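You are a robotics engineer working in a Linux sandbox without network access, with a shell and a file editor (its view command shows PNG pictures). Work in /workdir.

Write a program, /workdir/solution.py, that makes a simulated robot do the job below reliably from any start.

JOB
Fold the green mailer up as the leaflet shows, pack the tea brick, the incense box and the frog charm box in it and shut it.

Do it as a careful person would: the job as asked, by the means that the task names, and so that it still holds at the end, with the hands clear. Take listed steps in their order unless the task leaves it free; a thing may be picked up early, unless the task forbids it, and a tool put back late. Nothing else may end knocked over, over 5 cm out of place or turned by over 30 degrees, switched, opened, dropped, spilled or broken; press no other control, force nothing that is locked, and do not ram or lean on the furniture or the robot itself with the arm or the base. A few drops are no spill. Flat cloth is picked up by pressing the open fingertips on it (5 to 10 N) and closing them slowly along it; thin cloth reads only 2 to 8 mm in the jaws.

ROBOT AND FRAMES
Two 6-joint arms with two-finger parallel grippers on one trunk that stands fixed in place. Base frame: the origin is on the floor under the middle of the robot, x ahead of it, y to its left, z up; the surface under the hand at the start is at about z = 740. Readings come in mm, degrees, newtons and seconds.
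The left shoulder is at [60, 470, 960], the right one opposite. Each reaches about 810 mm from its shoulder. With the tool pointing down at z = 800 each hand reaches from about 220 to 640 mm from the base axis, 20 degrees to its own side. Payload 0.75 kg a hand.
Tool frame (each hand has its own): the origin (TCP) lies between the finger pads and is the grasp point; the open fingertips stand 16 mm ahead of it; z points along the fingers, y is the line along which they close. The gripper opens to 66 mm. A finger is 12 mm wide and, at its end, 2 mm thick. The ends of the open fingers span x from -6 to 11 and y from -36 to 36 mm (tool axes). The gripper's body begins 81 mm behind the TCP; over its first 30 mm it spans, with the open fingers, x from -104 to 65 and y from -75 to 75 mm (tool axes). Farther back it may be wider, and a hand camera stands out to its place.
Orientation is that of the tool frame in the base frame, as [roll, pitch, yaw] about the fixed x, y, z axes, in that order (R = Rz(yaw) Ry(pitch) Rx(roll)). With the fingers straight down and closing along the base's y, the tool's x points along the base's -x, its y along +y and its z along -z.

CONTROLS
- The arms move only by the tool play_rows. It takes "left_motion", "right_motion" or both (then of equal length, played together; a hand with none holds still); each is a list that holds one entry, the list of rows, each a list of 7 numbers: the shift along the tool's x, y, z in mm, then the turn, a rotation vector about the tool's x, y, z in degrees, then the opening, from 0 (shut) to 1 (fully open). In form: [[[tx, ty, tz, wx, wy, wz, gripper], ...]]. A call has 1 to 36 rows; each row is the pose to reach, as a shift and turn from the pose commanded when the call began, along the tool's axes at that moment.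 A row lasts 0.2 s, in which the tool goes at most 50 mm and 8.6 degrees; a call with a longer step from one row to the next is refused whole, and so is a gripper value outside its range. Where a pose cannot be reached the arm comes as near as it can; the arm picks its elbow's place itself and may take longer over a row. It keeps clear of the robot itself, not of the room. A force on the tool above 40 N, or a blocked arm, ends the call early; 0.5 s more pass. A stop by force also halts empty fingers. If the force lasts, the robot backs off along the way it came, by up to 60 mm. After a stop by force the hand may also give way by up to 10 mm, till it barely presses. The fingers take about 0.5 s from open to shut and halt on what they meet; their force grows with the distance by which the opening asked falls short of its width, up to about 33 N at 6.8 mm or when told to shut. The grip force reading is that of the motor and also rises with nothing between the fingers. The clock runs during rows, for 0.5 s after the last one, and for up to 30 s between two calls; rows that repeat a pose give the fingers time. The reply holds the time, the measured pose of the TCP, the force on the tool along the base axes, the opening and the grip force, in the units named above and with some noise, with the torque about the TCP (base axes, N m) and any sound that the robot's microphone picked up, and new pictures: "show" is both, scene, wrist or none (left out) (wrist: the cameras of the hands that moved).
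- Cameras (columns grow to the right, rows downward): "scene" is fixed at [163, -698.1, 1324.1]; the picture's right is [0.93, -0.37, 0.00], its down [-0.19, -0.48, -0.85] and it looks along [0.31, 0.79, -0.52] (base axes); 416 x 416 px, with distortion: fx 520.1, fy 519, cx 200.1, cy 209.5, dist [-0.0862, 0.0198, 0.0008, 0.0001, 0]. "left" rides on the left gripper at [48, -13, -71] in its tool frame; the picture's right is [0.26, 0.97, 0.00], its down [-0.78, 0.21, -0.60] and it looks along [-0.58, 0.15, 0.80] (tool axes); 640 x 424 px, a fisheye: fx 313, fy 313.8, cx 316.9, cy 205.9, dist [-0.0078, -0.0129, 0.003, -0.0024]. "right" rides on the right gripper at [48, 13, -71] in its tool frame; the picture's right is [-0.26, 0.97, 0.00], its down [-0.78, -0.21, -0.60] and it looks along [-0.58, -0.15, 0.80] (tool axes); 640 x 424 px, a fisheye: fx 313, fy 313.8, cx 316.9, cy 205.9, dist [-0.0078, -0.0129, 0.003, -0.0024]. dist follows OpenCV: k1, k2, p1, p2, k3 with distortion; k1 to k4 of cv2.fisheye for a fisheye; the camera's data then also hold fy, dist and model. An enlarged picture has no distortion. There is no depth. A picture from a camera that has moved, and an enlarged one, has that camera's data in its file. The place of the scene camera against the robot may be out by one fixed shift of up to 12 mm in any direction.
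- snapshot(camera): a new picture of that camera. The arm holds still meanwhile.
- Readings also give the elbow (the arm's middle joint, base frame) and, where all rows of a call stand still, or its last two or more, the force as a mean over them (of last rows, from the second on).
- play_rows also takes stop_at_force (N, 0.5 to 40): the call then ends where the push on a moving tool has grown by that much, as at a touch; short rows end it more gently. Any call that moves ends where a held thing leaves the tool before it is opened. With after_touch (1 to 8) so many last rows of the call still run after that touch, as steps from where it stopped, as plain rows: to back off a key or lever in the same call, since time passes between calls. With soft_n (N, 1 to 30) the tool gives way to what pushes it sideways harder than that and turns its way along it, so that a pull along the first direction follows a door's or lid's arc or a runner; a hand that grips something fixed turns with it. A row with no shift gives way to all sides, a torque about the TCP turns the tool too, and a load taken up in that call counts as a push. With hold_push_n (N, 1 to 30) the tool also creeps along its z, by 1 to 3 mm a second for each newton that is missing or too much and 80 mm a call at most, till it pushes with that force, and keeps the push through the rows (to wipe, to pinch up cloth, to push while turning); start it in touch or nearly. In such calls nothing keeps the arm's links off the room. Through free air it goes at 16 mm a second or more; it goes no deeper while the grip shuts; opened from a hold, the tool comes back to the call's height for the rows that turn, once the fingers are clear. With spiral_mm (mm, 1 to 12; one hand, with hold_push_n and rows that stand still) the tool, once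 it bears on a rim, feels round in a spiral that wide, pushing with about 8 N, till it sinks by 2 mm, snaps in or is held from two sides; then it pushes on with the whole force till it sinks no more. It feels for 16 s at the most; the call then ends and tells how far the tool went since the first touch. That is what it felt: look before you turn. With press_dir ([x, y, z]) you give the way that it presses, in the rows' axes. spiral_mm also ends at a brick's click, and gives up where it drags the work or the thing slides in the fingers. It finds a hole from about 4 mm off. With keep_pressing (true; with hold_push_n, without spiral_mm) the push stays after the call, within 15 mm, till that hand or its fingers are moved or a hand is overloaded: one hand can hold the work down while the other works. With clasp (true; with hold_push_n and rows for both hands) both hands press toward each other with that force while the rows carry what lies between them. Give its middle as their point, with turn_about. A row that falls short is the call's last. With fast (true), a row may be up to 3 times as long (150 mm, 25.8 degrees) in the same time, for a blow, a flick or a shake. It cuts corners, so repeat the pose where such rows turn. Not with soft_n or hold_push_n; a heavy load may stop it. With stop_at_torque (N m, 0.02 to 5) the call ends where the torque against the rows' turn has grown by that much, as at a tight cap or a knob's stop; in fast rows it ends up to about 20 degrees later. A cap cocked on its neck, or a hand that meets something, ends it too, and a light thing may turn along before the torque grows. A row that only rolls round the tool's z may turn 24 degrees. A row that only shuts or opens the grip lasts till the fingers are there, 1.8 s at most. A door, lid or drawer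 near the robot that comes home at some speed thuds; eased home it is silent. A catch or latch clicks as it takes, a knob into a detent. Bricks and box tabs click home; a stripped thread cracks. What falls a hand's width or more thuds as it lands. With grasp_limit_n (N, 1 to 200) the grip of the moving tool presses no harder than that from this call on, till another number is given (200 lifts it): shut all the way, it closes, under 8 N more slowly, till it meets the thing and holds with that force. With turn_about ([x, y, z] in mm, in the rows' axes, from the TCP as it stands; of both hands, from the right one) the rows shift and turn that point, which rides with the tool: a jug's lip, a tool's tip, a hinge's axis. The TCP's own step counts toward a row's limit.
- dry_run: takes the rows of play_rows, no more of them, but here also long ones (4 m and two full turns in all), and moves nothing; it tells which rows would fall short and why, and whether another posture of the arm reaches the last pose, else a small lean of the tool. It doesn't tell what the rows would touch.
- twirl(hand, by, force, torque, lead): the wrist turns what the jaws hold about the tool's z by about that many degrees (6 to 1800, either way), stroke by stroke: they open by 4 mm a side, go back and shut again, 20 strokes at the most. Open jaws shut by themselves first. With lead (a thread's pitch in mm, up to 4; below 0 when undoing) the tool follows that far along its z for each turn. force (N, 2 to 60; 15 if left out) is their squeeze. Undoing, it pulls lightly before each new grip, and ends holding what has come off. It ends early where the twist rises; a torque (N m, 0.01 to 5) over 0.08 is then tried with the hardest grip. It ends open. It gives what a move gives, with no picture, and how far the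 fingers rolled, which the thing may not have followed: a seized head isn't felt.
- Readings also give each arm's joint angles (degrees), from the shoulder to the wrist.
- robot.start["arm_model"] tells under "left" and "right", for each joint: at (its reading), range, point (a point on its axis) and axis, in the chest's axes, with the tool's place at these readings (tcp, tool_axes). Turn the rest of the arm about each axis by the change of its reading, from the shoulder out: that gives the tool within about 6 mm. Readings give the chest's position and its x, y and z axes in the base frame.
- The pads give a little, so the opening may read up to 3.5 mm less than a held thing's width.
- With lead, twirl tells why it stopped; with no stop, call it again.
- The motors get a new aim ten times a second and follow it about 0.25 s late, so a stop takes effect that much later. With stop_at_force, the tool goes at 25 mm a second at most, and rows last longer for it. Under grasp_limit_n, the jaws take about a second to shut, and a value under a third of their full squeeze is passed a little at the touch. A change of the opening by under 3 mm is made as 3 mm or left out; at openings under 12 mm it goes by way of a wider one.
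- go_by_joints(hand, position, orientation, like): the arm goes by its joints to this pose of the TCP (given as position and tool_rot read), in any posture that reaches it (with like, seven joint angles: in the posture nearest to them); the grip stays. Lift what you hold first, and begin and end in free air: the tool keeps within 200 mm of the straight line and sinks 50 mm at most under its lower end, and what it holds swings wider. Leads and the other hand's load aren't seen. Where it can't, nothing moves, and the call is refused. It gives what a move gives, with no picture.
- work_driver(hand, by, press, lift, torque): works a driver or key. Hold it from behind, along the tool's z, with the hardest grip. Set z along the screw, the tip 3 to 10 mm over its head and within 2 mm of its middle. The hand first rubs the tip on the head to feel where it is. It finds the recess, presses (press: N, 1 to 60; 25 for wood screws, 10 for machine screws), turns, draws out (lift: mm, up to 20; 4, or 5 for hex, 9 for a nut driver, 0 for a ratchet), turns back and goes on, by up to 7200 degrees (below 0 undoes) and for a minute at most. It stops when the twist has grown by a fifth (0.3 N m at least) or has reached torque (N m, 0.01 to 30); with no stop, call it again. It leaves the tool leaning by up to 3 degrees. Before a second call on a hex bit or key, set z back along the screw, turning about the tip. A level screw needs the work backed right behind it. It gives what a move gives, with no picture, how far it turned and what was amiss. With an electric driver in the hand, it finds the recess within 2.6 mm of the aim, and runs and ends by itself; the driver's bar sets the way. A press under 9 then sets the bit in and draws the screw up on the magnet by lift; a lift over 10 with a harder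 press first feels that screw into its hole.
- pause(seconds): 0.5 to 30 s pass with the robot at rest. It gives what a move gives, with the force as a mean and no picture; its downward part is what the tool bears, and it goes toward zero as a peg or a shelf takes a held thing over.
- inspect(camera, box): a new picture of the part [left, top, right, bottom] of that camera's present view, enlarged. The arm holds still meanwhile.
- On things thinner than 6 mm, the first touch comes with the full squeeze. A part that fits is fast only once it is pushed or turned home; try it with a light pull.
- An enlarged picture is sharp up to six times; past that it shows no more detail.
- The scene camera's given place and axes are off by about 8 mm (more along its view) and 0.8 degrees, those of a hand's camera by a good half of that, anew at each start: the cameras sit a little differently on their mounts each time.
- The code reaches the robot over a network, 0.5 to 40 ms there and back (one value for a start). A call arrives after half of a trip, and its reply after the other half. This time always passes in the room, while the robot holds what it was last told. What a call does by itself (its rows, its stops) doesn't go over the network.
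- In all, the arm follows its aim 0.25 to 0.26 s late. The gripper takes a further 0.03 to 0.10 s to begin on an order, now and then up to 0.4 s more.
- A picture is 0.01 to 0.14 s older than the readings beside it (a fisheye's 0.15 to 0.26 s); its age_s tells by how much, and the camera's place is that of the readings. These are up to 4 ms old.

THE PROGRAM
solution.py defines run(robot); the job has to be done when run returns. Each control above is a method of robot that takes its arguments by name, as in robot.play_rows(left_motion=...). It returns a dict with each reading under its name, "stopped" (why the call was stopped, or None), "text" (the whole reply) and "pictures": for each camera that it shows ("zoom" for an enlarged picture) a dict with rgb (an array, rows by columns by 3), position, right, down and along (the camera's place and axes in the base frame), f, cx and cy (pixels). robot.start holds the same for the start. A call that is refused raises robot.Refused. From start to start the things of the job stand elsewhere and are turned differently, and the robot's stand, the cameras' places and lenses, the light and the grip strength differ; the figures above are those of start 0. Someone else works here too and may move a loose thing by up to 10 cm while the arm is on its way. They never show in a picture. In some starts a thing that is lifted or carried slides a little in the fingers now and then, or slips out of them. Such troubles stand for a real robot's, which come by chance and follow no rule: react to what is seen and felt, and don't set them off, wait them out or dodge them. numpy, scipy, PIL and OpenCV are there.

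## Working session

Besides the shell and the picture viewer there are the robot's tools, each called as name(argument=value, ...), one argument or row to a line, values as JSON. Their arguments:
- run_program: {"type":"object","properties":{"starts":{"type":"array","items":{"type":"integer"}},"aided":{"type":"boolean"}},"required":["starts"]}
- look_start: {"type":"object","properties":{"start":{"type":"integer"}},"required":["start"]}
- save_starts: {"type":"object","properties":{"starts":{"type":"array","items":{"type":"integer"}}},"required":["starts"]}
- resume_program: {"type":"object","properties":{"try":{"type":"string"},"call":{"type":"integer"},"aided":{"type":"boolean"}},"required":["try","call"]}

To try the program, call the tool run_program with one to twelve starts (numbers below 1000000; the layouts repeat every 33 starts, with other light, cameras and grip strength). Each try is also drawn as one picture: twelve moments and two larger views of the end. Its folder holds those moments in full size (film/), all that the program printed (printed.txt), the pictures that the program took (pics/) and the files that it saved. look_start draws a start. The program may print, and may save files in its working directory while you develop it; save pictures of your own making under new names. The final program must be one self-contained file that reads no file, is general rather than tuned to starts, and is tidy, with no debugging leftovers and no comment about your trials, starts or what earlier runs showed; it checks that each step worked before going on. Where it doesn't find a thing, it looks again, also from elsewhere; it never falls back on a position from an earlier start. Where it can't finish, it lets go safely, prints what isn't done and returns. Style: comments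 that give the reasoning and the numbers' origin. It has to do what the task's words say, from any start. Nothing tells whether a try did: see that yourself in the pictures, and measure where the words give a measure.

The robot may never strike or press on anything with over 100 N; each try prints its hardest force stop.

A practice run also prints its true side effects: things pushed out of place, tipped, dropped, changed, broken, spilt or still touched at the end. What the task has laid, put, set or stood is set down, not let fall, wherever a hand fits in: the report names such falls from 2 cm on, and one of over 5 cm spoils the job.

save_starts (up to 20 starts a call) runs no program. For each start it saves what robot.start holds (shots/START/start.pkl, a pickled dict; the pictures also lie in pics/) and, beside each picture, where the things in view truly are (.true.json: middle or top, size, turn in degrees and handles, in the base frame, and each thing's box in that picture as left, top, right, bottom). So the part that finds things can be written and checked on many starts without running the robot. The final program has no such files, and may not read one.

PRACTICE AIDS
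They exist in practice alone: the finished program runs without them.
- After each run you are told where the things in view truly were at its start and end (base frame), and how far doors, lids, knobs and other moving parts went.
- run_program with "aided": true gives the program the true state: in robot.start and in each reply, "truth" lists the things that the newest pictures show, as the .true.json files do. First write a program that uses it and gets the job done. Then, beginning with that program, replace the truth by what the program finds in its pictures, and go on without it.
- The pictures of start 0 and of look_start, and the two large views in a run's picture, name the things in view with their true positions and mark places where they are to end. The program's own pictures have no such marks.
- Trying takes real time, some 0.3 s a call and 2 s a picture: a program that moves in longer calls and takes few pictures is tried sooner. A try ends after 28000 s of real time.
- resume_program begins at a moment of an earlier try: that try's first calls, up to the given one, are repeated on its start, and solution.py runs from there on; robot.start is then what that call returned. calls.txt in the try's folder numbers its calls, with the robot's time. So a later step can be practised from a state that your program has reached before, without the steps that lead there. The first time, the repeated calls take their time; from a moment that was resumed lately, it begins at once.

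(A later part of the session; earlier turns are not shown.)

```bash
cd /workdir && cat runs/067_start22/printed.txt | cut -c1-220 | tail -80; ls runs/067_start22 | head -50
```

```text
29 at 7.1 -39.3 31.3 miss 10.4 -4.3 5.4 F 3 -7 23 gap 0.0 23.5 | oF 3 -0 20 | m 350.6 6.9 -45.2 0.0 back=151.3 BE+=-36.4 BE-=-36.4
rest own 1,-0,4 oth -1,-0,-1 m 351 7 -45 0 | back=86.9 BE+=-16.6
   choose (90, -24) 17.1
   pin [  10. -152.    3.] [ 0.2  0.4 -0.9]
   press [ 6. -1. 24.]
there at 4.2 -57.0 45.0 miss -10.3 -2.0 11.0 F -6 -5 7 gap 28.9 0.0 | oF 4 -0 21 | m 355.0 -0.7 -42.9 0.0 front=139.5 FE+=-5.4 FE-=-5.4
16 at 7.0 -57.1 42.2 miss -7.5 -2.1 8.1 F -1 -2 14 gap 28.6 0.1 | oF 4 0 21 | m 355.0 -0.7 -42.9 0.0 front=143.7 FE+=-13.7 FE-=-13.7
23 at 8.4 -57.0 39.9 miss -6.1 -2.0 5.8 F -4 -10 17 gap 28.2 0.0 | oF 5 -0 20 | m 355.0 -0.7 -42.9 0.0 front=146.6 FE+=-21.5 FE-=-21.5
29 at 9.1 -56.8 37.9 miss -5.4 -1.8 3.8 F -3 -10 21 gap 28.0 0.0 | oF 4 1 22 | m 355.0 -0.7 -42.9 0.0 front=149.3 FE+=-28.2 FE-=-28.2
rest own -2,-0,0 oth -0,1,0 m 355 -1 -43 0 | front=85.2 FE+=-11.0 FE-=-11.0
   choose (180, 0, (55, 55), (-25, 0, 22)) 14.6
   pin [  0. -40.   3.] [ 0.1  0.2 -1. ]
   press [-0.  0. 24.]
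half at 30.7 107.4 30.7 miss 3.4 2.2 -0.4 F 4 0 -2 gap 0.0 24.7 | oF 2 0 27 | m 385.4 4.6 -0.9 0.0 back=90.3 BE+=53.9 BE-=-16.6
in at 44.4 54.6 16.3 miss -3.2 1.5 -2.5 F -3 2 -0 gap 0.0 24.7 | oF 1 -0 26 | m 385.4 4.6 -0.9 0.0 back=72.6 BE+=170.7
in own -3,2,-3 oth 0,-1,-1 m 385 5 -1 0 | 
rest own 0,0,-1 oth 0,-1,-1 m 385 5 -1 0 | BE+=91.3
   choose (210, 0, (40, 25), (0, 15, 35)) 26.4
   pin [   0. -125.    3.] [-0.  0. -1.]
   press [ 1.  4. 22.]
half at -28.1 106.3 29.6 miss -0.7 1.1 -1.5 F -2 1 -0 gap 0.0 24.8 | oF 2 3 23 | m 385.4 4.3 -1.0 1.0 front=92.3 FE+=51.0 S-=1.1
in at -45.9 55.3 18.5 miss 1.7 2.3 -0.4 F 1 2 -1 gap 0.0 24.5 | oF 2 3 23 | m 385.4 4.4 -0.9 0.0 front=67.3 FE+=172.0 S-=-0.0
in own 2,2,-0 oth 0,-0,-0 m 385 4 -1 0 | 
rest own 0,-0,-1 oth 0,-0,-0 m 385 4 -1 0 | FE+=92.6
   choose (300, 0, (55, 55), (-25, 0, 22)) 16.9
   pin [  0. -40.   3.] [-0.  0. -1.]
   press [-4. -7. 21.]
half at 32.1 107.3 32.2 miss 4.8 2.1 1.0 F 5 1 0 gap 0.0 25.1 | oF -3 -5 22 | m 385.4 4.4 -0.9 0.0 front=68.3 back=82.7 BE-=56.3
in at 45.5 53.0 17.5 miss -2.1 0.0 -1.4 F -4 2 1 gap 0.0 24.7 | oF -2 -5 22 | m 385.4 4.4 -0.9 0.0 back=71.8 lid=0.1 BE-=170.6
in own -2,0,-1 oth -0,-0,-0 m 385 4 -1 0 | 
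rest own 2,-0,-1 oth -0,-0,-0 m 385 4 -1 0 | BE-=91.7
   choose (210, 0, (40, 25), (0, 15, 35)) 26.3
   pin [   0. -125.    3.] [-0.1  0.2 -1. ]
   press [ 4.  2. 23.]
half at -30.1 107.4 28.0 miss -2.7 2.1 -3.2 F -3 3 0 gap 0.0 25.3 | oF 3 1 21 | m 387.1 5.9 -0.5 1.0 front=92.7 S+=1.2 FE-=47.1
in at -44.7 54.1 18.8 miss 2.9 1.1 -0.0 F 3 -0 -1 gap 0.0 24.9 | oF 4 1 20 | m 386.8 5.8 -0.5 0.0 front=60.5 S+=-0.0 FE-=172.0
in own 3,1,-0 oth 1,-2,-0 m 387 6 -1 0 | 
rest own -0,0,0 oth 1,-2,-0 m 387 6 -1 0 | FE-=93.4
   choose (210, 0) 28.0
   pin [  0. -40.   3.] [ 0.2 -0.  -1. ]
   press [ 3.  4. 22.]
there at 44.1 116.4 116.9 miss 2.3 0.4 3.7 F 0 0 -1 gap 0.0 25.0 | oF 3 3 21 | m 388.4 3.9 -0.2 0.0 front=68.5 back=92.7 lid=3.3 W-=7.9
rest own -1,0,5 oth -0,0,-0 m 388 4 -0 0 | back=87.6 lid=1.5 W-=1.4
   choose (90, 0) 32.0
   pin [  0. -20.   3.] [ 0.2 -0.1 -1. ]
   press [-3. -6. 27.]
   press [0. 1. 5.]
loaded at 21.3 206.8 3.8 miss -1.2 4.4 -0.4 F -4 14 11 gap 38.2 6.0 | oF 1 -5 31 | m 388.6 5.0 -0.2 0.0 
up at 20.1 155.0 68.4 miss -2.4 -2.7 -1.8 F 3 1 3 gap 10.6 0.1 | oF 0 -6 30 | m 389.2 4.6 -0.7 0.0 T+=6.7 I+=84.4
rest own -1,0,1 oth 1,-0,-1 m 389 5 -1 0 | T+=1.1 I+=41.4
   choose (-90, 0) 16.4
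   choose (90, 0, -46, -35) 14.4
front held at 10.2 301.2 265.4 miss 0.6 -0.5 0.8 F 0 -0 0 gap 66.0 0.1 | oF -2 -1 8 | m 386.7 6.3 -1.8 0.0 front=92.0 back=85.2
raised at 1.6 147.7 151.4 miss 1.6 0.3 1.2 F -0 1 -1 gap 66.0 0.2 | oF -1 -2 8 | m 386.7 6.3 -1.8 0.0 
over at 0.2 83.1 23.0 miss 0.2 -0.2 -2.3 F 4 -4 -0 gap 16.2 0.0 | oF -1 -1 9 | m 386.6 6.4 -1.7 0.0 T+=-0.2
squeezed at -0.0 83.6 23.1 miss -0.0 0.2 -2.3 F 1 -0 0 gap 1.9 32.2 | oF -3 -2 10 | m 386.6 6.4 -1.7 0.0 FE+=90.3 BE+=89.7
open at 0.6 83.7 23.2 miss 0.6 0.3 -2.1 F 4 -5 -1 gap 32.9 0.0 | oF -1 -2 9 | m 386.6 6.4 -1.7 0.0 BE+=85.3
lifted at 0.8 81.9 117.3 miss 0.8 -1.4 1.9 F 1 -2 -1 gap 32.9 0.0 | oF -1 -0 9 | m 386.7 6.3 -1.8 0.0 
8 at -1.1 85.8 68.5 miss -1.1 2.8 -1.5 F -2 2 0 gap 0.0 24.8 | oF -1 -2 9 | m 386.6 6.4 -1.7 0.0 
16 at -4.5 88.1 59.3 miss -4.5 5.1 -10.7 F 1 -1 2 gap 0.0 25.2 | oF -1 -2 9 | m 386.6 6.6 -1.7 0.0 
side own -0,-1,0 oth 0,1,-2 m 388 8 -2 0 | front=86.2
   choose (90, 0) 32.0
   pin [12. 10.  3.] [ 0.2 -0.  -1. ]
   press [ 5.  5. 29.]
   press [-2.  1.  6.]
loaded at 22.9 204.9 5.3 miss 0.3 4.0 -0.6 F -2 13 12 gap 48.2 5.6 | oF -1 -8 26 | m 388.2 7.8 -1.5 0.0 
up at 15.9 159.9 61.9 miss -6.7 4.1 -9.8 F -3 7 0 gap 2.5 20.8 | oF -1 -8 29 | m 388.2 8.1 -1.3 0.0 S-=15.3 T-=50.0 I-=20.1
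rest own 0,-0,1 oth -0,-0,-0 m 388 8 -1 0 | S-=0.1 T-=20.6 I-=9.3
   choose (-90, 0) 26.4
   choose (90, 0, -40, -42) 18.5
front held at 24.6 319.1 264.6 miss 1.0 0.2 0.4 F 1 -1 0 gap 65.8 0.1 | oF -3 -2 7 | m 387.4 8.4 -0.9 0.0 front=90.4 back=84.5
raised at -1.6 151.2 150.5 miss -1.6 1.3 0.4 F -1 1 -3 gap 66.0 0.2 | oF -3 -1 8 | m 387.4 8.4 -0.9 0.0 front=91.4 T-=22.0 I-=10.7
! 401 ['stopped in row 22 (right hand): the held thing left the tool; the commanded pose is now the measured one']
over at 4.9 84.2 29.5 miss 4.9 0.9 4.2 F 1 -0 -4 gap 14.4 3.5 | oF -3 -3 3 | m 387.6 9.0 -1.0 0.0 FE-=89.5 BE-=89.5 S-=89.5 T-=72.7 I-=100.2
squeezed at 5.5 86.2 29.9 miss 5.5 2.9 4.6 F 0 4 1 gap 8.2 31.8 | oF -2 -4 1 | m 388.4 9.6 -0.9 0.0 T-=68.7 I-=111.3
open at 3.1 82.2 30.5 miss 3.1 -1.1 5.1 F 1 -2 -2 gap 33.4 0.7 | oF -0 0 0 | m 388.4 9.2 -1.0 0.0 S-=88.5 T-=64.7 I-=93.9
lifted at 2.1 81.8 128.0 miss 2.1 -1.6 12.7 F -1 3 -2 gap 33.2 0.0 | oF -0 0 -0 | m 388.4 8.8 -1.0 0.0 BE-=88.7 S-=50.5 T-=41.5 I-=60.2
8 at 1.5 80.9 80.2 miss 1.5 -2.1 10.2 F 0 -0 1 gap 0.0 25.2 | oF -0 -0 0 | m 388.4 8.8 -1.0 0.0 S-=49.8 T-=45.4 I-=67.8
16 at -0.1 82.5 73.6 miss -0.1 -0.5 3.6 F 1 -1 7 gap 0.0 25.2 | oF -0 -0 0 | m 388.1 9.0 -1.2 0.0 BE-=87.9 S-=48.1 T-=47.9 I-=71.3
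side own 3,-2,14 oth 4,3,9 m 389 7 -1 0 | front=86.2 T-=41.4 I-=60.1
calls.txt
film
film.png
log.pkl
marks.txt
pics
printed.txt
solution.py
state_back.pkl
state_ears.pkl
state_front.pkl
state_lifted-1.pkl
state_lifted1.pkl
state_raised-1.pkl
state_raised1.pkl
state_side-1.pkl
state_side1.pkl
state_square.pkl
state_stood.pkl
v08_rest.png
v09_rest.png
v10_in.png
v11_rest.png
v12_in.png
v13_rest.png
v14_in.png
v15_rest.png
v16_in.png
v17_rest.png
v18_rest.png
v19_rest.png
v20_side.png
v21_rest.png
v22_side.png
```

```bash
cd /workdir && RUN=067 dev/v.sh 3 520 'v18*' 'v19*' 'v20*' 'v21*' 'v22*' && python3 tmp/dump.py 067 315 335 && python3 tmp/dump.py 067 396 412
```

```text
315 inspect ([389.0, 5.0, 741.0], -1.0)
316 761 [ 22 158  70] miss [-1.1 -0.1 -1.4] gap 66 F [-2  2  0] | [  1 -20   5] miss [ 0.7 -0.2 -0.6] gap 0 F [ 2  3 30]
317 763 [ 22 158 112] miss [-0.9  0.4  0.9] gap 66 F [-2  1  0] | [  1 -20   5] miss [ 0.8 -0.2 -0.6] gap 0 F [ 1  2 30]
318 inspect ([389.0, 5.0, 741.0], -1.0)
319 764 [ 22 158 112] miss [-0.5  0.2  1.2] gap 66 F [-3  1 -1] | [  1 -20   5] miss [ 0.3  0.  -0.2] gap 0 F [4 9 1]
320 766 [ 22 158 112] miss [-0.   0.2  1.3] gap 66 F [ 0  0 -1] | [ -8 -15  54] miss [0.4 0.7 4.5] gap 0 F [ 0 -1  0]
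321 774 [ 14 302 265] miss [-0.4 -0.3 -0.1] gap 66 F [0 0 0] | [ -8 -15  54] miss [0.7 0.6 4.7] gap 0 F [-1  1  0]
322 781 [ 14 302 265] miss [ 0.3 -0.6  0.3] gap 66 F [ 0 -1  1] | [  19 -316  264] miss [ 2.9 -1.2  0.2] gap 0 F [4 2 1]
323 inspect ([389.0, 5.0, 741.0], -1.0)
324 784 [ 10 302 265] miss [ 0.3 -0.5  0.6] gap 66 F [0 1 0] | [  49 -195  156] miss [0.5 0.3 0.5] gap 17 F [ 2  1 -1]
325 go_by_joints ([389.0, 5.0, 741.0], -1.0)
326 787 [ 10 302 265] miss [ 0.4 -0.6  0.8] gap 66 F [0 0 0] | [-80 -67  77] miss [-1.4  0.2 -1.7] gap 30 F [ 1  0 -1]
327 791 [ 10 302 265] miss [ 0.5 -0.6  0.8] gap 66 F [0 0 0] | [-69 -35  48] miss [-1.3 -1.8 -1.8] gap 2 F [ 0 -2 -2]
328 794 [ 10 302 265] miss [ 0.5 -0.5  0.8] gap 66 F [0 0 0] | [-50 -35  52] miss [-0.9 -1.3 -2.6] gap 2 F [-2 -1  8]
329 inspect ([387.0, 6.0, 741.0], -2.0)
330 inspect ([387.0, 6.0, 741.0], -2.0)
331 797 [  0 193  85] miss [ 0.5 -0.2  1. ] gap 66 F [-1  0  0] | [-47 -37  52] miss [-0.8 -1.3 -2.6] gap 2 F [-2 -3  9]
332 805 [  0 148 150] miss [ -0.1 -88.8 -35.9] gap 32 F [ 5 -5  0] | [-47 -37  52] miss [-0.5 -1.3 -2.6] gap 2 F [-2 -3  8]
333 809 [  0 148 150] miss [1.6 0.3 1.2] gap 66 F [ 0  1 -1] | [-47 -37  52] miss [-0.5 -1.3 -2.6] gap 2 F [-1 -2  8]
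334 inspect ([387.0, 6.0, 741.0], -2.0)
335 inspect ([387.0, 6.0, 741.0], -2.0)
396 942 [  0 150 150] miss [-1.6  1.3  0.4] gap 66 F [-1  1 -3] | [-49 -42  52] miss [-0.9 -1.3 -1.2] gap 2 F [-3 -1  8]
397 inspect ([387.0, 8.0, 741.0], -1.0)
398 inspect ([387.0, 8.0, 741.0], -1.0)
399 950 [  1 236 119] miss [ 1.9 -0.2  1.3] gap 66 F [ 2  0 -1] | [-49 -42  52] miss [-0.8 -1.2 -1.2] gap 2 F [-2 -2  9]
400 957 [ 0 83 25] miss [ 2.7 -3.6 52.1] gap 66 F [-3  4  3] | [-49 -42  52] miss [-0.7 -1.2 -1.2] gap 2 F [-1 -1  7]
401 962 [ 0 83 25] miss [5.8 0.4 4. ] gap 15 F [ 0 -1  2] | [-49 -42  52] miss [-0.6 -1.7 -1.1] gap 2 F [-2  0  2]
402 963 [ 0 83 25] miss [4.9 0.9 4.2] gap 14 F [ 1  0 -4] | [-49 -42  52] miss [-0.8 -1.8 -1.1] gap 2 F [-3 -3  3]
403 inspect ([388.0, 9.0, 742.0], -1.0)
404 966 [ 0 83 25] miss [5.5 2.9 4.6] gap 8 F [0 4 1] | [-49 -42  52] miss [-0.3 -2.2 -1.2] gap 2 F [-2 -4  1]
405 inspect ([388.0, 10.0, 742.0], -1.0)
406 968 [ 0 83 25] miss [ 3.1 -1.1  5.1] gap 33 F [ 1 -2 -2] | [-49 -42  52] miss [-0.3 -2.1 -1.1] gap 2 F [0 0 0]
407 inspect ([388.0, 9.0, 742.0], -1.0)
408 969 [ 0 83 25] miss [ 3.1 -1.5  5.5] gap 33 F [ 1 -1 -1] | [-49 -42  52] miss [-0.4 -2.  -1.1] gap 2 F [ 0  0 -1]
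409 972 [  0  83 115] miss [ 2.1 -1.6 12.7] gap 33 F [-1  3 -2] | [-49 -42  52] miss [-0.2 -1.8 -1. ] gap 2 F [0 0 0]
410 inspect ([388.0, 9.0, 742.0], -1.0)
411 inspect ([388.0, 9.0, 742.0], -1.0)
412 974 [  0  83 110] miss [ 3.1 -4.6 13.5] gap 0 F [ 2 -4  1] | [-50 -41  52] miss [-0.2 -1.8 -1. ] gap 2 F [-1  0  1]
```

View /workdir/tmp/s.png

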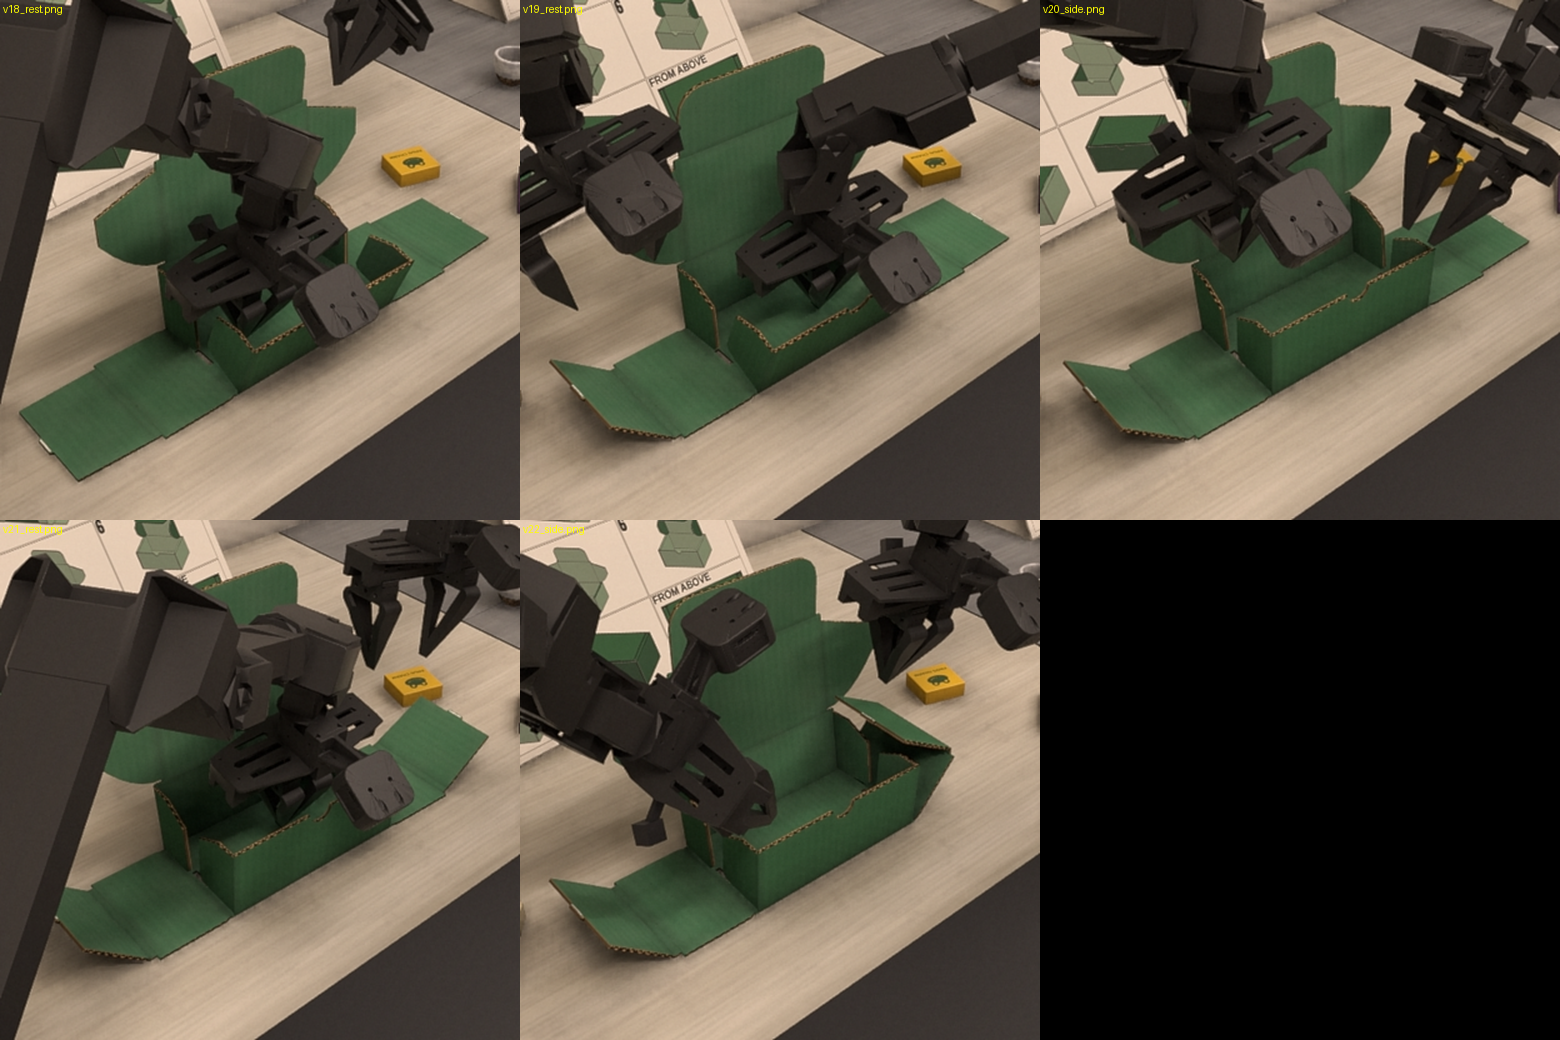

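```bash
cd /workdir/src && python3 - <<'E'
import re
s=open('e_move.py').read()
old=s[s.index("    def by_joints(self, arm, q):"):s.index("    def track(self")]
new='''    def by_joints(self, arm, q):
        tcp, axes = arm.chain(q)[:2]
        self.call('go_by_joints', hand=arm.name, position=tcp.tolist(), like=np.insert(q, 2, 0).tolist(),
                  orientation=Rotation.from_matrix(axes).as_euler('xyz', degrees=True).tolist())
        arm.sent = q

    def anchor(self, arm, q=None):
        """Rows count from the pose last commanded, which is unknown at first and after a stop. A move by joints
        makes it known: to the command q, or else to where the arm stands."""
        if q is None:
            arm.goal, arm.push = arm.q.copy(), NONE
        try:
            self.by_joints(arm, arm.command(arm.q, 0) if q is None else q)
        except self.robot.Refused:
            arm.sent = arm.command(arm.q, 0)

'''
s=s.replace(old,new)
s=s.replace('''                # Card that gives way between the fingers counts as a lost grasp; the rows then count from the reading.
                for arm in rows:
                    arm.sent = arm.q.copy()
                first = min(first, count - 1)
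''','''                # Card that gives way between the fingers counts as a lost grasp, which slackens both arms.
                first = min(first, count - 1)
                for arm in sorted(self.arms.values(), key=lambda arm: arm in rows):
                    self.anchor(arm, rows[arm][first - 1][0] if arm in rows else arm.sent)
''')
s=s.replace('''                self.by_joints(arm, part[0][0])
''','''                self.by_joints(arm, part[0][0])
                arm.goal = part[0][0]
''')
open('e_move.py','w').write(s)
s=open('mk.sh').read()
s=s.replace('''run,name='$ST'.split('/'); F=''','''run,name='$ST'.split('/')
if name[0]=='@':
    import pickle
    for r in run.split(','):
      for d in glob.glob(f'/workdir/runs/{r}*'):
        L=pickle.load(open(d+'/log.pkl','rb')); n=int(name[1:]); e=[x for x in L if x['n']==n][0]
        st=pickle.load(open((glob.glob(d+'/state_*.pkl') or [os.environ['BASE']])[0],'rb'))
        for k in(1,-1): st['arms'][k].update(e['arm'][k])
        st['mailer']=e['mailer']; st['rest'].update(n=n,side=e['side'],T={},seen={}); pickle.dump(st,open(f'{d}/state_{name}.pkl','wb')); open(d+'/marks.txt','a').write(f'{name} {n}\\\\n')
F=''')
open('mk.sh','w').write(s)
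E
cat > t5.py <<'E'
def trial(b):
    arm=b.own; b.locate(); print(b.fold(('side',1)),b.fold(('top',1)),b.fold(('inner',1)))
    roll=b.roll_strokes(); b.approach(arm,roll)
    b.go(arm,*roll[:-14],speed=10); b.peek('r1'); b.go(arm,*roll[-14:-7],speed=10); b.peek('r2'); b.go(arm,*roll[-7:],speed=10); b.peek('over'); b.mark('over')
    p=roll[-1].moved(grip=0)
    b.go(arm,*[p]*4,grasp_limit_n=15); b.peek('squeezed')
    for f in(8,16,22,28): b.go(arm,*[p.moved(push=-f*UP)]*2); b.peek(f)
    b.go(arm,p); b.go(arm,*[p.moved(grip=g) for g in(.2,.3,.4,.5,.5)],grasp_limit_n=200); b.peek('open')
    b.lift_off(arm,90*UP); b.peek('lifted'); b.show('end')
E
ST=067/raised-1 ./mk.sh t5.py
```

```text
067_start22 ['raised-1 397']
```

resume_program(
  try="067_start22",
  call=397,
  aided=true,
)

```text
start 22: the program ran to its end; ended at 986 s after 32 calls; force stops 0; side effects: post box front is still touched; picture: runs/068_start22/film.png
truly, at the start (base frame, mm): green mailer middle [340.0, 6.0, 741.0], turned -85.0 degrees; tea brick middle [444.0, 275.0, 748.0], turned 142.0 degrees; green mailer inside top [344.0, 7.0, 743.0], turned -85.0 degrees; incense box middle [358.0, -316.0, 748.0], turned 128.0 degrees; frog charm box middle [476.0, -252.0, 748.0], turned 73.0 degrees; green mailer left back ear middle [413.0, 120.0, 741.0], turned to 0.0 degrees (shut 90.0, open 0.0); green mailer left outer wall middle [329.0, 128.0, 741.0], turned to -0.0 degrees (shut 90.0, open 0.0); green mailer left wall top middle [326.0, 164.0, 741.0], turned to -0.0 degrees (shut 90.0, open 0.0); green mailer left inner wall middle [323.0, 200.0, 741.0], turned to -0.0 degrees (shut 90.0, open 0.0); green mailer left lid wing middle [496.0, 122.0,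 741.0], turned to 0.0 degrees (shut 90.0, open 0.0); green mailer back wall middle [424.0, 14.0, 741.0], turned to -0.0 degrees (shut 90.0, open 0.0); green mailer left front ear middle [248.0, 106.0, 741.0], turned to -0.0 degrees (shut 90.0, open 0.0); green mailer lid middle [506.0, 21.0, 741.0], turned to -0.0 degrees (shut 90.0, open 0.0); green mailer front wall middle [257.0, -1.0, 741.0], turned to 0.0 degrees (shut 90.0, open 0.0); green mailer right inner wall middle [358.0, -188.0, 741.0], turned to -0.0 degrees (shut 90.0, open 0.0); green mailer tuck flap middle [584.0, 28.0, 741.0], turned to -0.0 degrees (shut 90.0, open 0.0)
truly, at the end (base frame, mm): green mailer middle [388.0, 8.0, 742.0], turned -91.0 degrees; tea brick middle [444.0, 275.0, 748.0], turned 142.0 degrees; green mailer inside top [392.0, 8.0, 743.0], turned -91.0 degrees; incense box middle [358.0, -316.0, 748.0], turned 128.0 degrees; frog charm box middle [476.0, -252.0, 748.0], turned 73.0 degrees; green mailer left front ear middle [362.0, 93.0, 773.0], turned to 90.2 degrees (shut 90.0, open 0.0); green mailer front wall middle [338.0, 9.0, 775.0], turned to 91.0 degrees (shut 90.0, open 0.0); green mailer right wall top middle [387.0, -77.0, 809.0], turned to 77.6 degrees (shut 90.0, open 0.0); green mailer right lid wing middle [446.0, -95.0, 856.0], turned to 1.3 degrees (shut 90.0, open 0.0); green mailer left back ear middle [421.0, 94.0, 776.0], turned to 85.3 degrees (shut 90.0, open 0.0); green mailer right inner wall middle [387.0, -73.0, 777.0], turned to 101.6 degrees (shut 90.0, open 0.0); green mailer right outer wall middle [386.0, -80.0, 775.0], turned to 89.7 degrees (shut 90.0, open 0.0); green mailer right back ear middle [418.0, -78.0, 776.0], turned to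 89.5 degrees (shut 90.0, open 0.0); green mailer lid middle [449.0, 7.0, 857.0], turned to 1.1 degrees (shut 90.0, open 0.0); green mailer left outer wall middle [391.0, 130.0, 742.0], turned to 0.3 degrees (shut 90.0, open 0.0); green mailer back wall middle [442.0, 7.0, 775.0], turned to 84.4 degrees (shut 90.0, open 0.0)
truly, parts that move: green mailer left back ear turns from 90 (shut) to 0 (open) degrees: 0 at the start, -36.4 to 170.7 on the way, 85.3 at the end; green mailer left outer wall turns from 90 (shut) to 0 (open) degrees: -0 at the start, -0 to 1.2 on the way, 0.3 at the end; green mailer left wall top turns from 90 (shut) to 0 (open) degrees: -0 at the start, -0.2 to 6.7 on the way, -0.2 at the end; green mailer left inner wall turns from 90 (shut) to 0 (open) degrees: -0 at the start, -0 to 84.4 on the way, 41.2 at the end; green mailer left lid wing turns from 90 (shut) to 0 (open) degrees: 0 at the start, 0 to 0.1 on the way, 0.1 at the end; green mailer back wall turns from 90 (shut) to 0 (open) degrees: -0 at the start, -0 to 151.3 on the way, 84.4 at the end; green mailer left front ear turns from 90 (shut) to 0 (open) degrees: -0 at the start, -28.2 to 172 on the way, 90.2 at the end; green mailer lid turns from 90 (shut) to 0 (open) degrees: -0 at the start, -0 to 3.3 on the way, 1.1 at the end
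42 22.0 10.7
r1 at 0.2 72.2 63.4 miss -0.5 0.6 2.8 F -0 2 1 gap 49.4 0.0 | oF -2 -3 11 | m 387.4 8.2 -1.0 0.0 S-=86.7 T-=79.8 I-=23.4
! 403 ['stopped in row 9 (right hand): the held thing left the tool; the commanded pose is now the measured one']
r2 at 4.6 75.9 43.3 miss 4.6 2.9 2.5 F -1 5 -2 gap 35.6 2.3 | oF -0 -2 10 | m 388.2 8.6 -0.7 0.0 BE-=90.1 S-=87.8 I-=60.5
! 408 ['stopped in row 9 (right hand): the held thing left the tool; the commanded pose is now the measured one']
over at 5.8 84.7 30.5 miss 5.8 1.3 5.1 F 1 4 -1 gap 14.6 5.9 | oF 0 -1 11 | m 388.8 8.6 -0.7 0.0 FE-=89.4 S-=89.4 T-=74.1 I-=98.0
squeezed at 6.0 86.8 30.1 miss 6.0 3.5 4.8 F 0 5 3 gap 8.6 15.2 | oF 0 -1 9 | m 388.8 8.6 -0.7 0.0 S-=90.4 T-=69.1 I-=110.8
8 at 6.0 86.9 30.1 miss 6.0 3.5 4.7 F 4 -0 13 gap 8.6 15.1 | oF 1 -0 9 | m 388.8 8.6 -0.7 0.0 
16 at 6.1 86.9 30.0 miss 6.1 3.6 4.6 F 2 2 16 gap 8.6 14.1 | oF -0 -0 8 | m 388.8 8.6 -0.7 0.0 T-=70.3 I-=109.7
22 at 5.7 87.3 27.9 miss 5.7 4.0 2.5 F 3 1 18 gap 8.6 15.2 | oF 1 -0 8 | m 388.8 8.6 -0.7 0.0 T-=76.1 I-=104.2
28 at 4.3 87.6 22.9 miss 4.3 4.2 -2.5 F 5 -1 17 gap 8.8 15.4 | oF 1 -1 10 | m 388.8 8.6 -0.7 0.0 T-=78.2 I-=102.1
open at 0.4 85.4 23.3 miss 0.4 2.0 -2.1 F -0 1 -2 gap 32.6 0.0 | oF 1 -0 8 | m 388.2 8.0 -1.2 0.0 S-=89.7
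lifted at 1.3 82.5 118.7 miss 1.3 -0.9 3.3 F 1 -2 1 gap 32.6 0.0 | oF -0 -0 8 | m 388.1 8.0 -1.2 0.0 
end own 1,-1,3 oth -0,-1,-1 m 388 8 -1 0 |
```

```bash
cd /workdir/src && tail -3 ../runs/068_start22/calls.txt && cat > t5.py <<'E'
def trial(b):
    arm=b.own; b.expect({('side',1):90,('top',1):78,('inner',1):102}); b.locate()
    top=Pose((0,83,70),turn(-12*Y)@upright(180,0,8))
    b.approach(arm,[top.moved(40*UP),top]); b.go(arm,top.moved(10*UP)); b.go(arm,top,speed=2); b.peek('touch')
    for f in(4,8,12,16,20): b.go(arm,*[top.moved(push=-f*UP)]*2); b.peek(f)
    b.lift_off(arm); b.peek('off')
    held=b.aim(b.other).moved(push=NONE); b.go(b.other,held,held,*[held.moved(grip=.45)]*3); b.lift_off(b.other); b.hands_off(); b.show('end'); b.mark('side-1')
E
ST=068/@429 ./mk.sh t5.py
```

```text
427 986.0 s play_rows
428 986.0 s inspect
429 986.0 s inspect068_start22 ['@429 429']
```

resume_program(
  try="068_start22",
  call=429,
  aided=true,
)

```text
start 22: the program ran to its end; ended at 1021 s after 25 calls; force stops 0; side effects: none; picture: runs/069_start22/film.png
truly, at the start (base frame, mm): green mailer middle [340.0, 6.0, 741.0], turned -85.0 degrees; tea brick middle [444.0, 275.0, 748.0], turned 142.0 degrees; green mailer inside top [344.0, 7.0, 743.0], turned -85.0 degrees; incense box middle [358.0, -316.0, 748.0], turned 128.0 degrees; frog charm box middle [476.0, -252.0, 748.0], turned 73.0 degrees; green mailer left back ear middle [413.0, 120.0, 741.0], turned to 0.0 degrees (shut 90.0, open 0.0); green mailer left outer wall middle [329.0, 128.0, 741.0], turned to -0.0 degrees (shut 90.0, open 0.0); green mailer left wall top middle [326.0, 164.0, 741.0], turned to -0.0 degrees (shut 90.0, open 0.0); green mailer left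 inner wall middle [323.0, 200.0, 741.0], turned to -0.0 degrees (shut 90.0, open 0.0); green mailer left lid wing middle [496.0, 122.0, 741.0], turned to 0.0 degrees (shut 90.0, open 0.0); green mailer back wall middle [424.0, 14.0, 741.0], turned to -0.0 degrees (shut 90.0, open 0.0); green mailer left front ear middle [248.0, 106.0, 741.0], turned to -0.0 degrees (shut 90.0, open 0.0); green mailer lid middle [506.0, 21.0, 741.0], turned to -0.0 degrees (shut 90.0, open 0.0); green mailer front wall middle [257.0, -1.0, 741.0], turned to 0.0 degrees (shut 90.0, open 0.0); green mailer right inner wall middle [358.0, -188.0, 741.0], turned to -0.0 degrees (shut 90.0, open 0.0); green mailer tuck flap middle [584.0, 28.0, 741.0], turned to -0.0 degrees (shut 90.0, open 0.0)
truly, at the end (base frame, mm): green mailer middle [388.0, 8.0, 741.0], turned -91.0 degrees; tea brick middle [444.0, 275.0, 748.0], turned 142.0 degrees; green mailer inside top [392.0, 8.0, 743.0], turned -91.0 degrees; incense box middle [358.0, -316.0, 748.0], turned 128.0 degrees; frog charm box middle [476.0, -252.0, 748.0], turned 73.0 degrees; green mailer left lid wing middle [442.0, 109.0, 857.0], turned to 0.1 degrees (shut 90.0, open 0.0); green mailer right lid wing middle [438.0, -94.0, 857.0], turned to 1.3 degrees (shut 90.0, open 0.0); green mailer left inner wall middle [392.0, 195.0, 763.0], turned to 41.1 degrees (shut 90.0, open 0.0); green mailer left wall top middle [391.0, 167.0, 742.0], turned to -0.2 degrees (shut 90.0, open 0.0); green mailer right wall top middle [386.0, -77.0, 809.0], turned to 90.2 degrees (shut 90.0, open 0.0); green mailer tuck flap middle [437.0, 7.0, 936.0], turned to 6.7 degrees (shut 90.0, open 0.0); green mailer left back ear middle [419.0,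 94.0, 774.0], turned to 85.3 degrees (shut 90.0, open 0.0); small teal cup middle [450.0, -500.0, 759.0], turned -90.0 degrees; small yellow cup middle [360.0, -500.0, 759.0], turned -90.0 degrees; green mailer left front ear middle [362.0, 94.0, 773.0], turned to 90.2 degrees (shut 90.0, open 0.0); green mailer left outer wall middle [390.0, 130.0, 742.0], turned to 0.3 degrees (shut 90.0, open 0.0)
truly, parts that move: green mailer left back ear turns from 90 (shut) to 0 (open) degrees: 0 at the start, 0 to 85.3 on the way, 85.3 at the end; green mailer left outer wall turns from 90 (shut) to 0 (open) degrees: -0 at the start, -0 to 0.4 on the way, 0.3 at the end; green mailer left wall top turns from 90 (shut) to 0 (open) degrees: -0 at the start, -0.2 to -0 on the way, -0.2 at the end; green mailer left inner wall turns from 90 (shut) to 0 (open) degrees: -0 at the start, -0 to 41.1 on the way, 41.1 at the end; green mailer left lid wing turns from 90 (shut) to 0 (open) degrees: 0 at the start, 0 to 0.1 on the way, 0.1 at the end; green mailer back wall turns from 90 (shut) to 0 (open) degrees: -0 at the start, -0 to 88.6 on the way, 88.6 at the end; green mailer left front ear turns from 90 (shut) to 0 (open) degrees: -0 at the start, -0 to 90.3 on the way, 90.2 at the end; green mailer lid turns from 90 (shut) to 0 (open) degrees: -0 at the start, -0 to 1.1 on the way, 1.1 at the end
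touch at 0.4 82.3 72.1 miss 0.4 -0.7 2.1 F 1 -2 1 gap 0.0 25.5 | oF -0 0 8 | m 388.1 8.0 -1.2 0.0 front=90.9 lid=1.1 FE+=90.2 BE+=85.3 FE-=89.5 BE-=89.5 W-=1.3 S-=89.7 T-=77.7 I-=101.6
4 at 0.5 82.3 72.1 miss 0.5 -0.7 2.1 F -0 0 2 gap 0.0 25.3 | oF -1 -0 8 | m 388.1 8.0 -1.2 0.0 
8 at 0.4 82.4 71.8 miss 0.4 -0.6 1.8 F 2 -3 5 gap 0.0 24.8 | oF 1 -0 8 | m 388.1 8.0 -1.2 0.0 
! 439 ['heard: click']
12 at 0.4 82.7 71.4 miss 0.4 -0.3 1.4 F -1 2 7 gap 0.0 25.3 | oF -1 -0 8 | m 388.1 8.0 -1.2 0.0 T-=80.4 I-=98.9
16 at 0.4 82.8 71.1 miss 0.4 -0.2 1.1 F 1 1 12 gap 0.0 25.1 | oF 1 1 8 | m 388.1 8.0 -1.2 0.0 T-=83.3 I-=96.0
20 at 0.5 82.8 70.5 miss 0.5 -0.2 0.5 F 1 -3 13 gap 0.0 24.8 | oF 0 0 8 | m 388.1 8.0 -1.2 0.0 T-=89.5 I-=89.9
off at -9.4 87.7 119.1 miss 0.9 -2.2 0.7 F -0 -0 -1 gap 0.0 25.5 | oF -1 -0 8 | m 388.1 8.0 -1.2 0.0 T-=90.2 I-=89.1
end own -1,-1,0 oth 0,1,1 m 388 8 -1 0 | tuck=6.7 I+=41.1
```

```bash
cd /workdir/src
python3 - <<'E'
s=open('g_fold.py').read()
s=s.replace('''        path = [now + k * (vec(85, 22, 22) - now) * [k, 1, 1] for k in [0, *steps(0, 1, .04)]]
''','''        # The outer two creases give by some 25 degrees before the side wall's begins to.
        path = [now + vec(k * (82 - now[0]), 8, 18) * min(give, 1) for k, give in zip(np.linspace(0, 1, 22), range(22))]
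''')
s=s.replace("tip = tip - 26 * flap.along(max(90 - lean, sum(folds)))","tip = tip - 34 * flap.along(max(90 - lean, sum(folds)))")
s=s.replace("grip = np.interp(sum(folds), (90, 120), (1, .5))","grip = np.interp(sum(folds), (90, 120), (1, .65))")
s=s.replace("start, away = poses[0].moved(22 * Y), poses[15].moved(15 * Y)","start, away = poses[0].moved(22 * Y), poses[9].moved(15 * Y)")
s=s.replace("*poses, *poses[:15:-1], away","*poses, *poses[:9:-2], away")
old=s[s.index("        self.go(arm, *[roll[-1].moved(grip=0)] * 3)"):s.index("        self.lift_off(arm, 90 * UP)")]
new='''        clamp = roll[-1].moved(grip=0)
        self.go(arm, *[clamp] * 4, grasp_limit_n=15)
        self.peek('squeezed')
        self.go(arm, *(clamp.moved(push=-force * UP) for force in (10, 18, 24, 28, 28)))
        self.peek('down')
        self.go(arm, clamp, clamp)
        self.go(arm, *(clamp.moved(grip=grip) for grip in (.2, .3, .4, .5, .5)), grasp_limit_n=200)
        self.peek('open')
'''
s=s.replace(old,new)
s=s.replace("for force in (8, 16):\n            self.go(arm, *[top","for force in (12, 21):\n            self.go(arm, *[top")
open('g_fold.py','w').write(s)
E
cat > t5.py <<'E'
def trial(b):
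    b.face(1); b.make_side(); b.hands_off(); b.show('end'); b.mark('box')
    b.show('b',at=(0,0,60),mm=150,cams=list(b.arms.values()))
E
ST=069/side-1 ./mk.sh t5.py
```

```text
069_start22 ['side-1 454']
```

resume_program(
  try="069_start22",
  call=454,
  aided=true,
)

```text
start 22: the program ran to its end; ended at 1118 s after 55 calls; force stops 0; side effects: none; picture: runs/070_start22/film.png
truly, at the start (base frame, mm): green mailer middle [340.0, 6.0, 741.0], turned -85.0 degrees; tea brick middle [444.0, 275.0, 748.0], turned 142.0 degrees; green mailer inside top [344.0, 7.0, 743.0], turned -85.0 degrees; incense box middle [358.0, -316.0, 748.0], turned 128.0 degrees; frog charm box middle [476.0, -252.0, 748.0], turned 73.0 degrees; green mailer left back ear middle [413.0, 120.0, 741.0], turned to 0.0 degrees (shut 90.0, open 0.0); green mailer left outer wall middle [329.0, 128.0, 741.0], turned to -0.0 degrees (shut 90.0, open 0.0); green mailer left wall top middle [326.0, 164.0, 741.0], turned to -0.0 degrees (shut 90.0, open 0.0); green mailer left inner wall middle [323.0, 200.0, 741.0], turned to -0.0 degrees (shut 90.0, open 0.0); green mailer left lid wing middle [496.0, 122.0, 741.0], turned to 0.0 degrees (shut 90.0, open 0.0); green mailer back wall middle [424.0, 14.0, 741.0], turned to -0.0 degrees (shut 90.0, open 0.0); green mailer left front ear middle [248.0, 106.0, 741.0], turned to -0.0 degrees (shut 90.0, open 0.0); green mailer lid middle [506.0, 21.0, 741.0], turned to -0.0 degrees (shut 90.0, open 0.0); green mailer front wall middle [257.0, -1.0, 741.0], turned to 0.0 degrees (shut 90.0, open 0.0); green mailer right inner wall middle [358.0, -188.0, 741.0], turned to -0.0 degrees (shut 90.0, open 0.0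); green mailer tuck flap middle [584.0, 28.0, 741.0], turned to -0.0 degrees (shut 90.0, open 0.0)
truly, at the end (base frame, mm): green mailer middle [388.0, 10.0, 741.0], turned -91.0 degrees; tea brick middle [444.0, 275.0, 748.0], turned 142.0 degrees; green mailer inside top [392.0, 10.0, 743.0], turned -91.0 degrees; incense box middle [358.0, -316.0, 748.0], turned 128.0 degrees; frog charm box middle [476.0, -252.0, 748.0], turned 73.0 degrees; green mailer left lid wing middle [442.0, 110.0, 857.0], turned to 0.1 degrees (shut 90.0, open 0.0); green mailer right lid wing middle [437.0, -93.0, 857.0], turned to 1.3 degrees (shut 90.0, open 0.0); green mailer left wall top middle [391.0, 144.0, 794.0], turned to 32.2 degrees (shut 90.0, open 0.0); green mailer left inner wall middle [390.0, 116.0, 813.0], turned to 71.9 degrees (shut 90.0, open 0.0); green mailer tuck flap middle [436.0, 9.0, 936.0], turned to 6.7 degrees (shut 90.0, open 0.0); green mailer right wall top middle [386.0, -76.0, 809.0], turned to 90.2 degrees (shut 90.0, open 0.0); green mailer left outer wall middle [390.0, 121.0, 766.0], turned to 47.6 degrees (shut 90.0, open 0.0); green mailer left back ear middle [419.0, 94.0, 774.0], turned to 89.1 degrees (shut 90.0, open 0.0); small teal cup middle [450.0, -500.0, 759.0], turned -90.0 degrees; small yellow cup middle [360.0, -500.0, 759.0], turned -90.0 degrees; green mailer left front ear middle [362.0, 96.0, 773.0], turned to 88.5 degrees (shut 90.0, open 0.0)
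truly, parts that move: green mailer left back ear turns from 90 (shut) to 0 (open) degrees: 0 at the start, 0 to 90.2 on the way, 89.1 at the end; green mailer left outer wall turns from 90 (shut) to 0 (open) degrees: -0 at the start, -0 to 90.5 on the way, 47.6 at the end; green mailer left wall top turns from 90 (shut) to 0 (open) degrees: -0 at the start, -0.2 to 60.7 on the way, 32.2 at the end; green mailer left inner wall turns from 90 (shut) to 0 (open) degrees: -0 at the start, -0 to 125.7 on the way, 71.9 at the end; green mailer left lid wing turns from 90 (shut) to 0 (open) degrees: 0 at the start, 0 to 0.1 on the way, 0.1 at the end; green mailer back wall turns from 90 (shut) to 0 (open) degrees: -0 at the start, -0 to 88.9 on the way, 88.9 at the end; green mailer left front ear turns from 90 (shut) to 0 (open) degrees: -0 at the start, -0 to 90.2 on the way, 88.5 at the end; green mailer lid turns from 90 (shut) to 0 (open) degrees: -0 at the start, -0 to 1.1 on the way, 0.9 at the end
   choose (90, 0) 15.2
   choose (90, 0, -40, -42) 15.2
front held at 9.7 297.8 265.6 miss -0.0 -1.0 1.0 F -0 0 -1 gap 29.3 0.1 | oF -2 -4 8 | m 387.3 8.3 -1.5 0.0 back=88.7
raised at 0.1 131.4 146.0 miss 0.1 0.6 0.5 F 1 -1 0 gap 56.5 0.1 | oF -2 -3 10 | m 387.7 8.8 -1.1 0.0 T+=1.4
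! 474 ['stopped in row 19 (left hand): the held thing left the tool; the commanded pose is now the measured one']
over at 1.2 81.5 25.0 miss 1.2 -1.8 -0.4 F 4 -6 -1 gap 16.4 0.7 | oF 1 3 7 | m 387.4 9.3 -1.0 0.0 BE+=90.2 S+=90.4 T+=45.5 I+=125.7
squeezed at 1.2 84.0 24.4 miss 1.2 0.7 -1.0 F 2 -0 0 gap 8.4 16.5 | oF 0 1 8 | m 387.4 9.0 -1.0 0.0 T+=56.7 I+=122.5
down at 0.8 84.2 23.8 miss 0.8 0.8 -1.5 F 6 -6 18 gap 8.3 16.0 | oF 1 3 6 | m 387.4 9.0 -1.0 0.0 T+=60.6 I+=119.1
open at -2.3 82.3 23.4 miss -2.3 -1.0 -1.9 F 3 -3 -2 gap 32.8 0.7 | oF 2 1 6 | m 387.1 9.1 -0.8 0.0 FE+=89.4 S+=89.4 T+=48.6 I+=115.1
lifted at 1.2 83.3 117.1 miss 1.2 -0.1 1.8 F 1 -0 -1 gap 32.8 0.0 | oF 0 1 6 | m 387.3 9.2 -0.9 0.0 T+=32.3 I+=72.0
12 at 0.8 82.2 71.4 miss 0.8 -0.8 1.4 F -1 1 8 gap 0.0 24.8 | oF 2 1 6 | m 387.1 9.1 -0.8 0.0 BE+=89.3 S+=47.8 T+=34.8 I+=85.9
21 at 0.8 82.3 71.3 miss 0.8 -0.7 1.3 F 1 -2 19 gap 0.0 24.7 | oF 1 3 6 | m 387.1 9.1 -0.8 0.0 FE+=88.6
side own -0,1,1 oth -1,1,-2 m 388 10 -1 0 | T+=32.2 I+=71.9
end own -0,-1,1 oth -1,0,1 m 388 10 -1 0 | 
b own -0,-1,1 oth -1,0,1 m 388 10 -1 0 |
```

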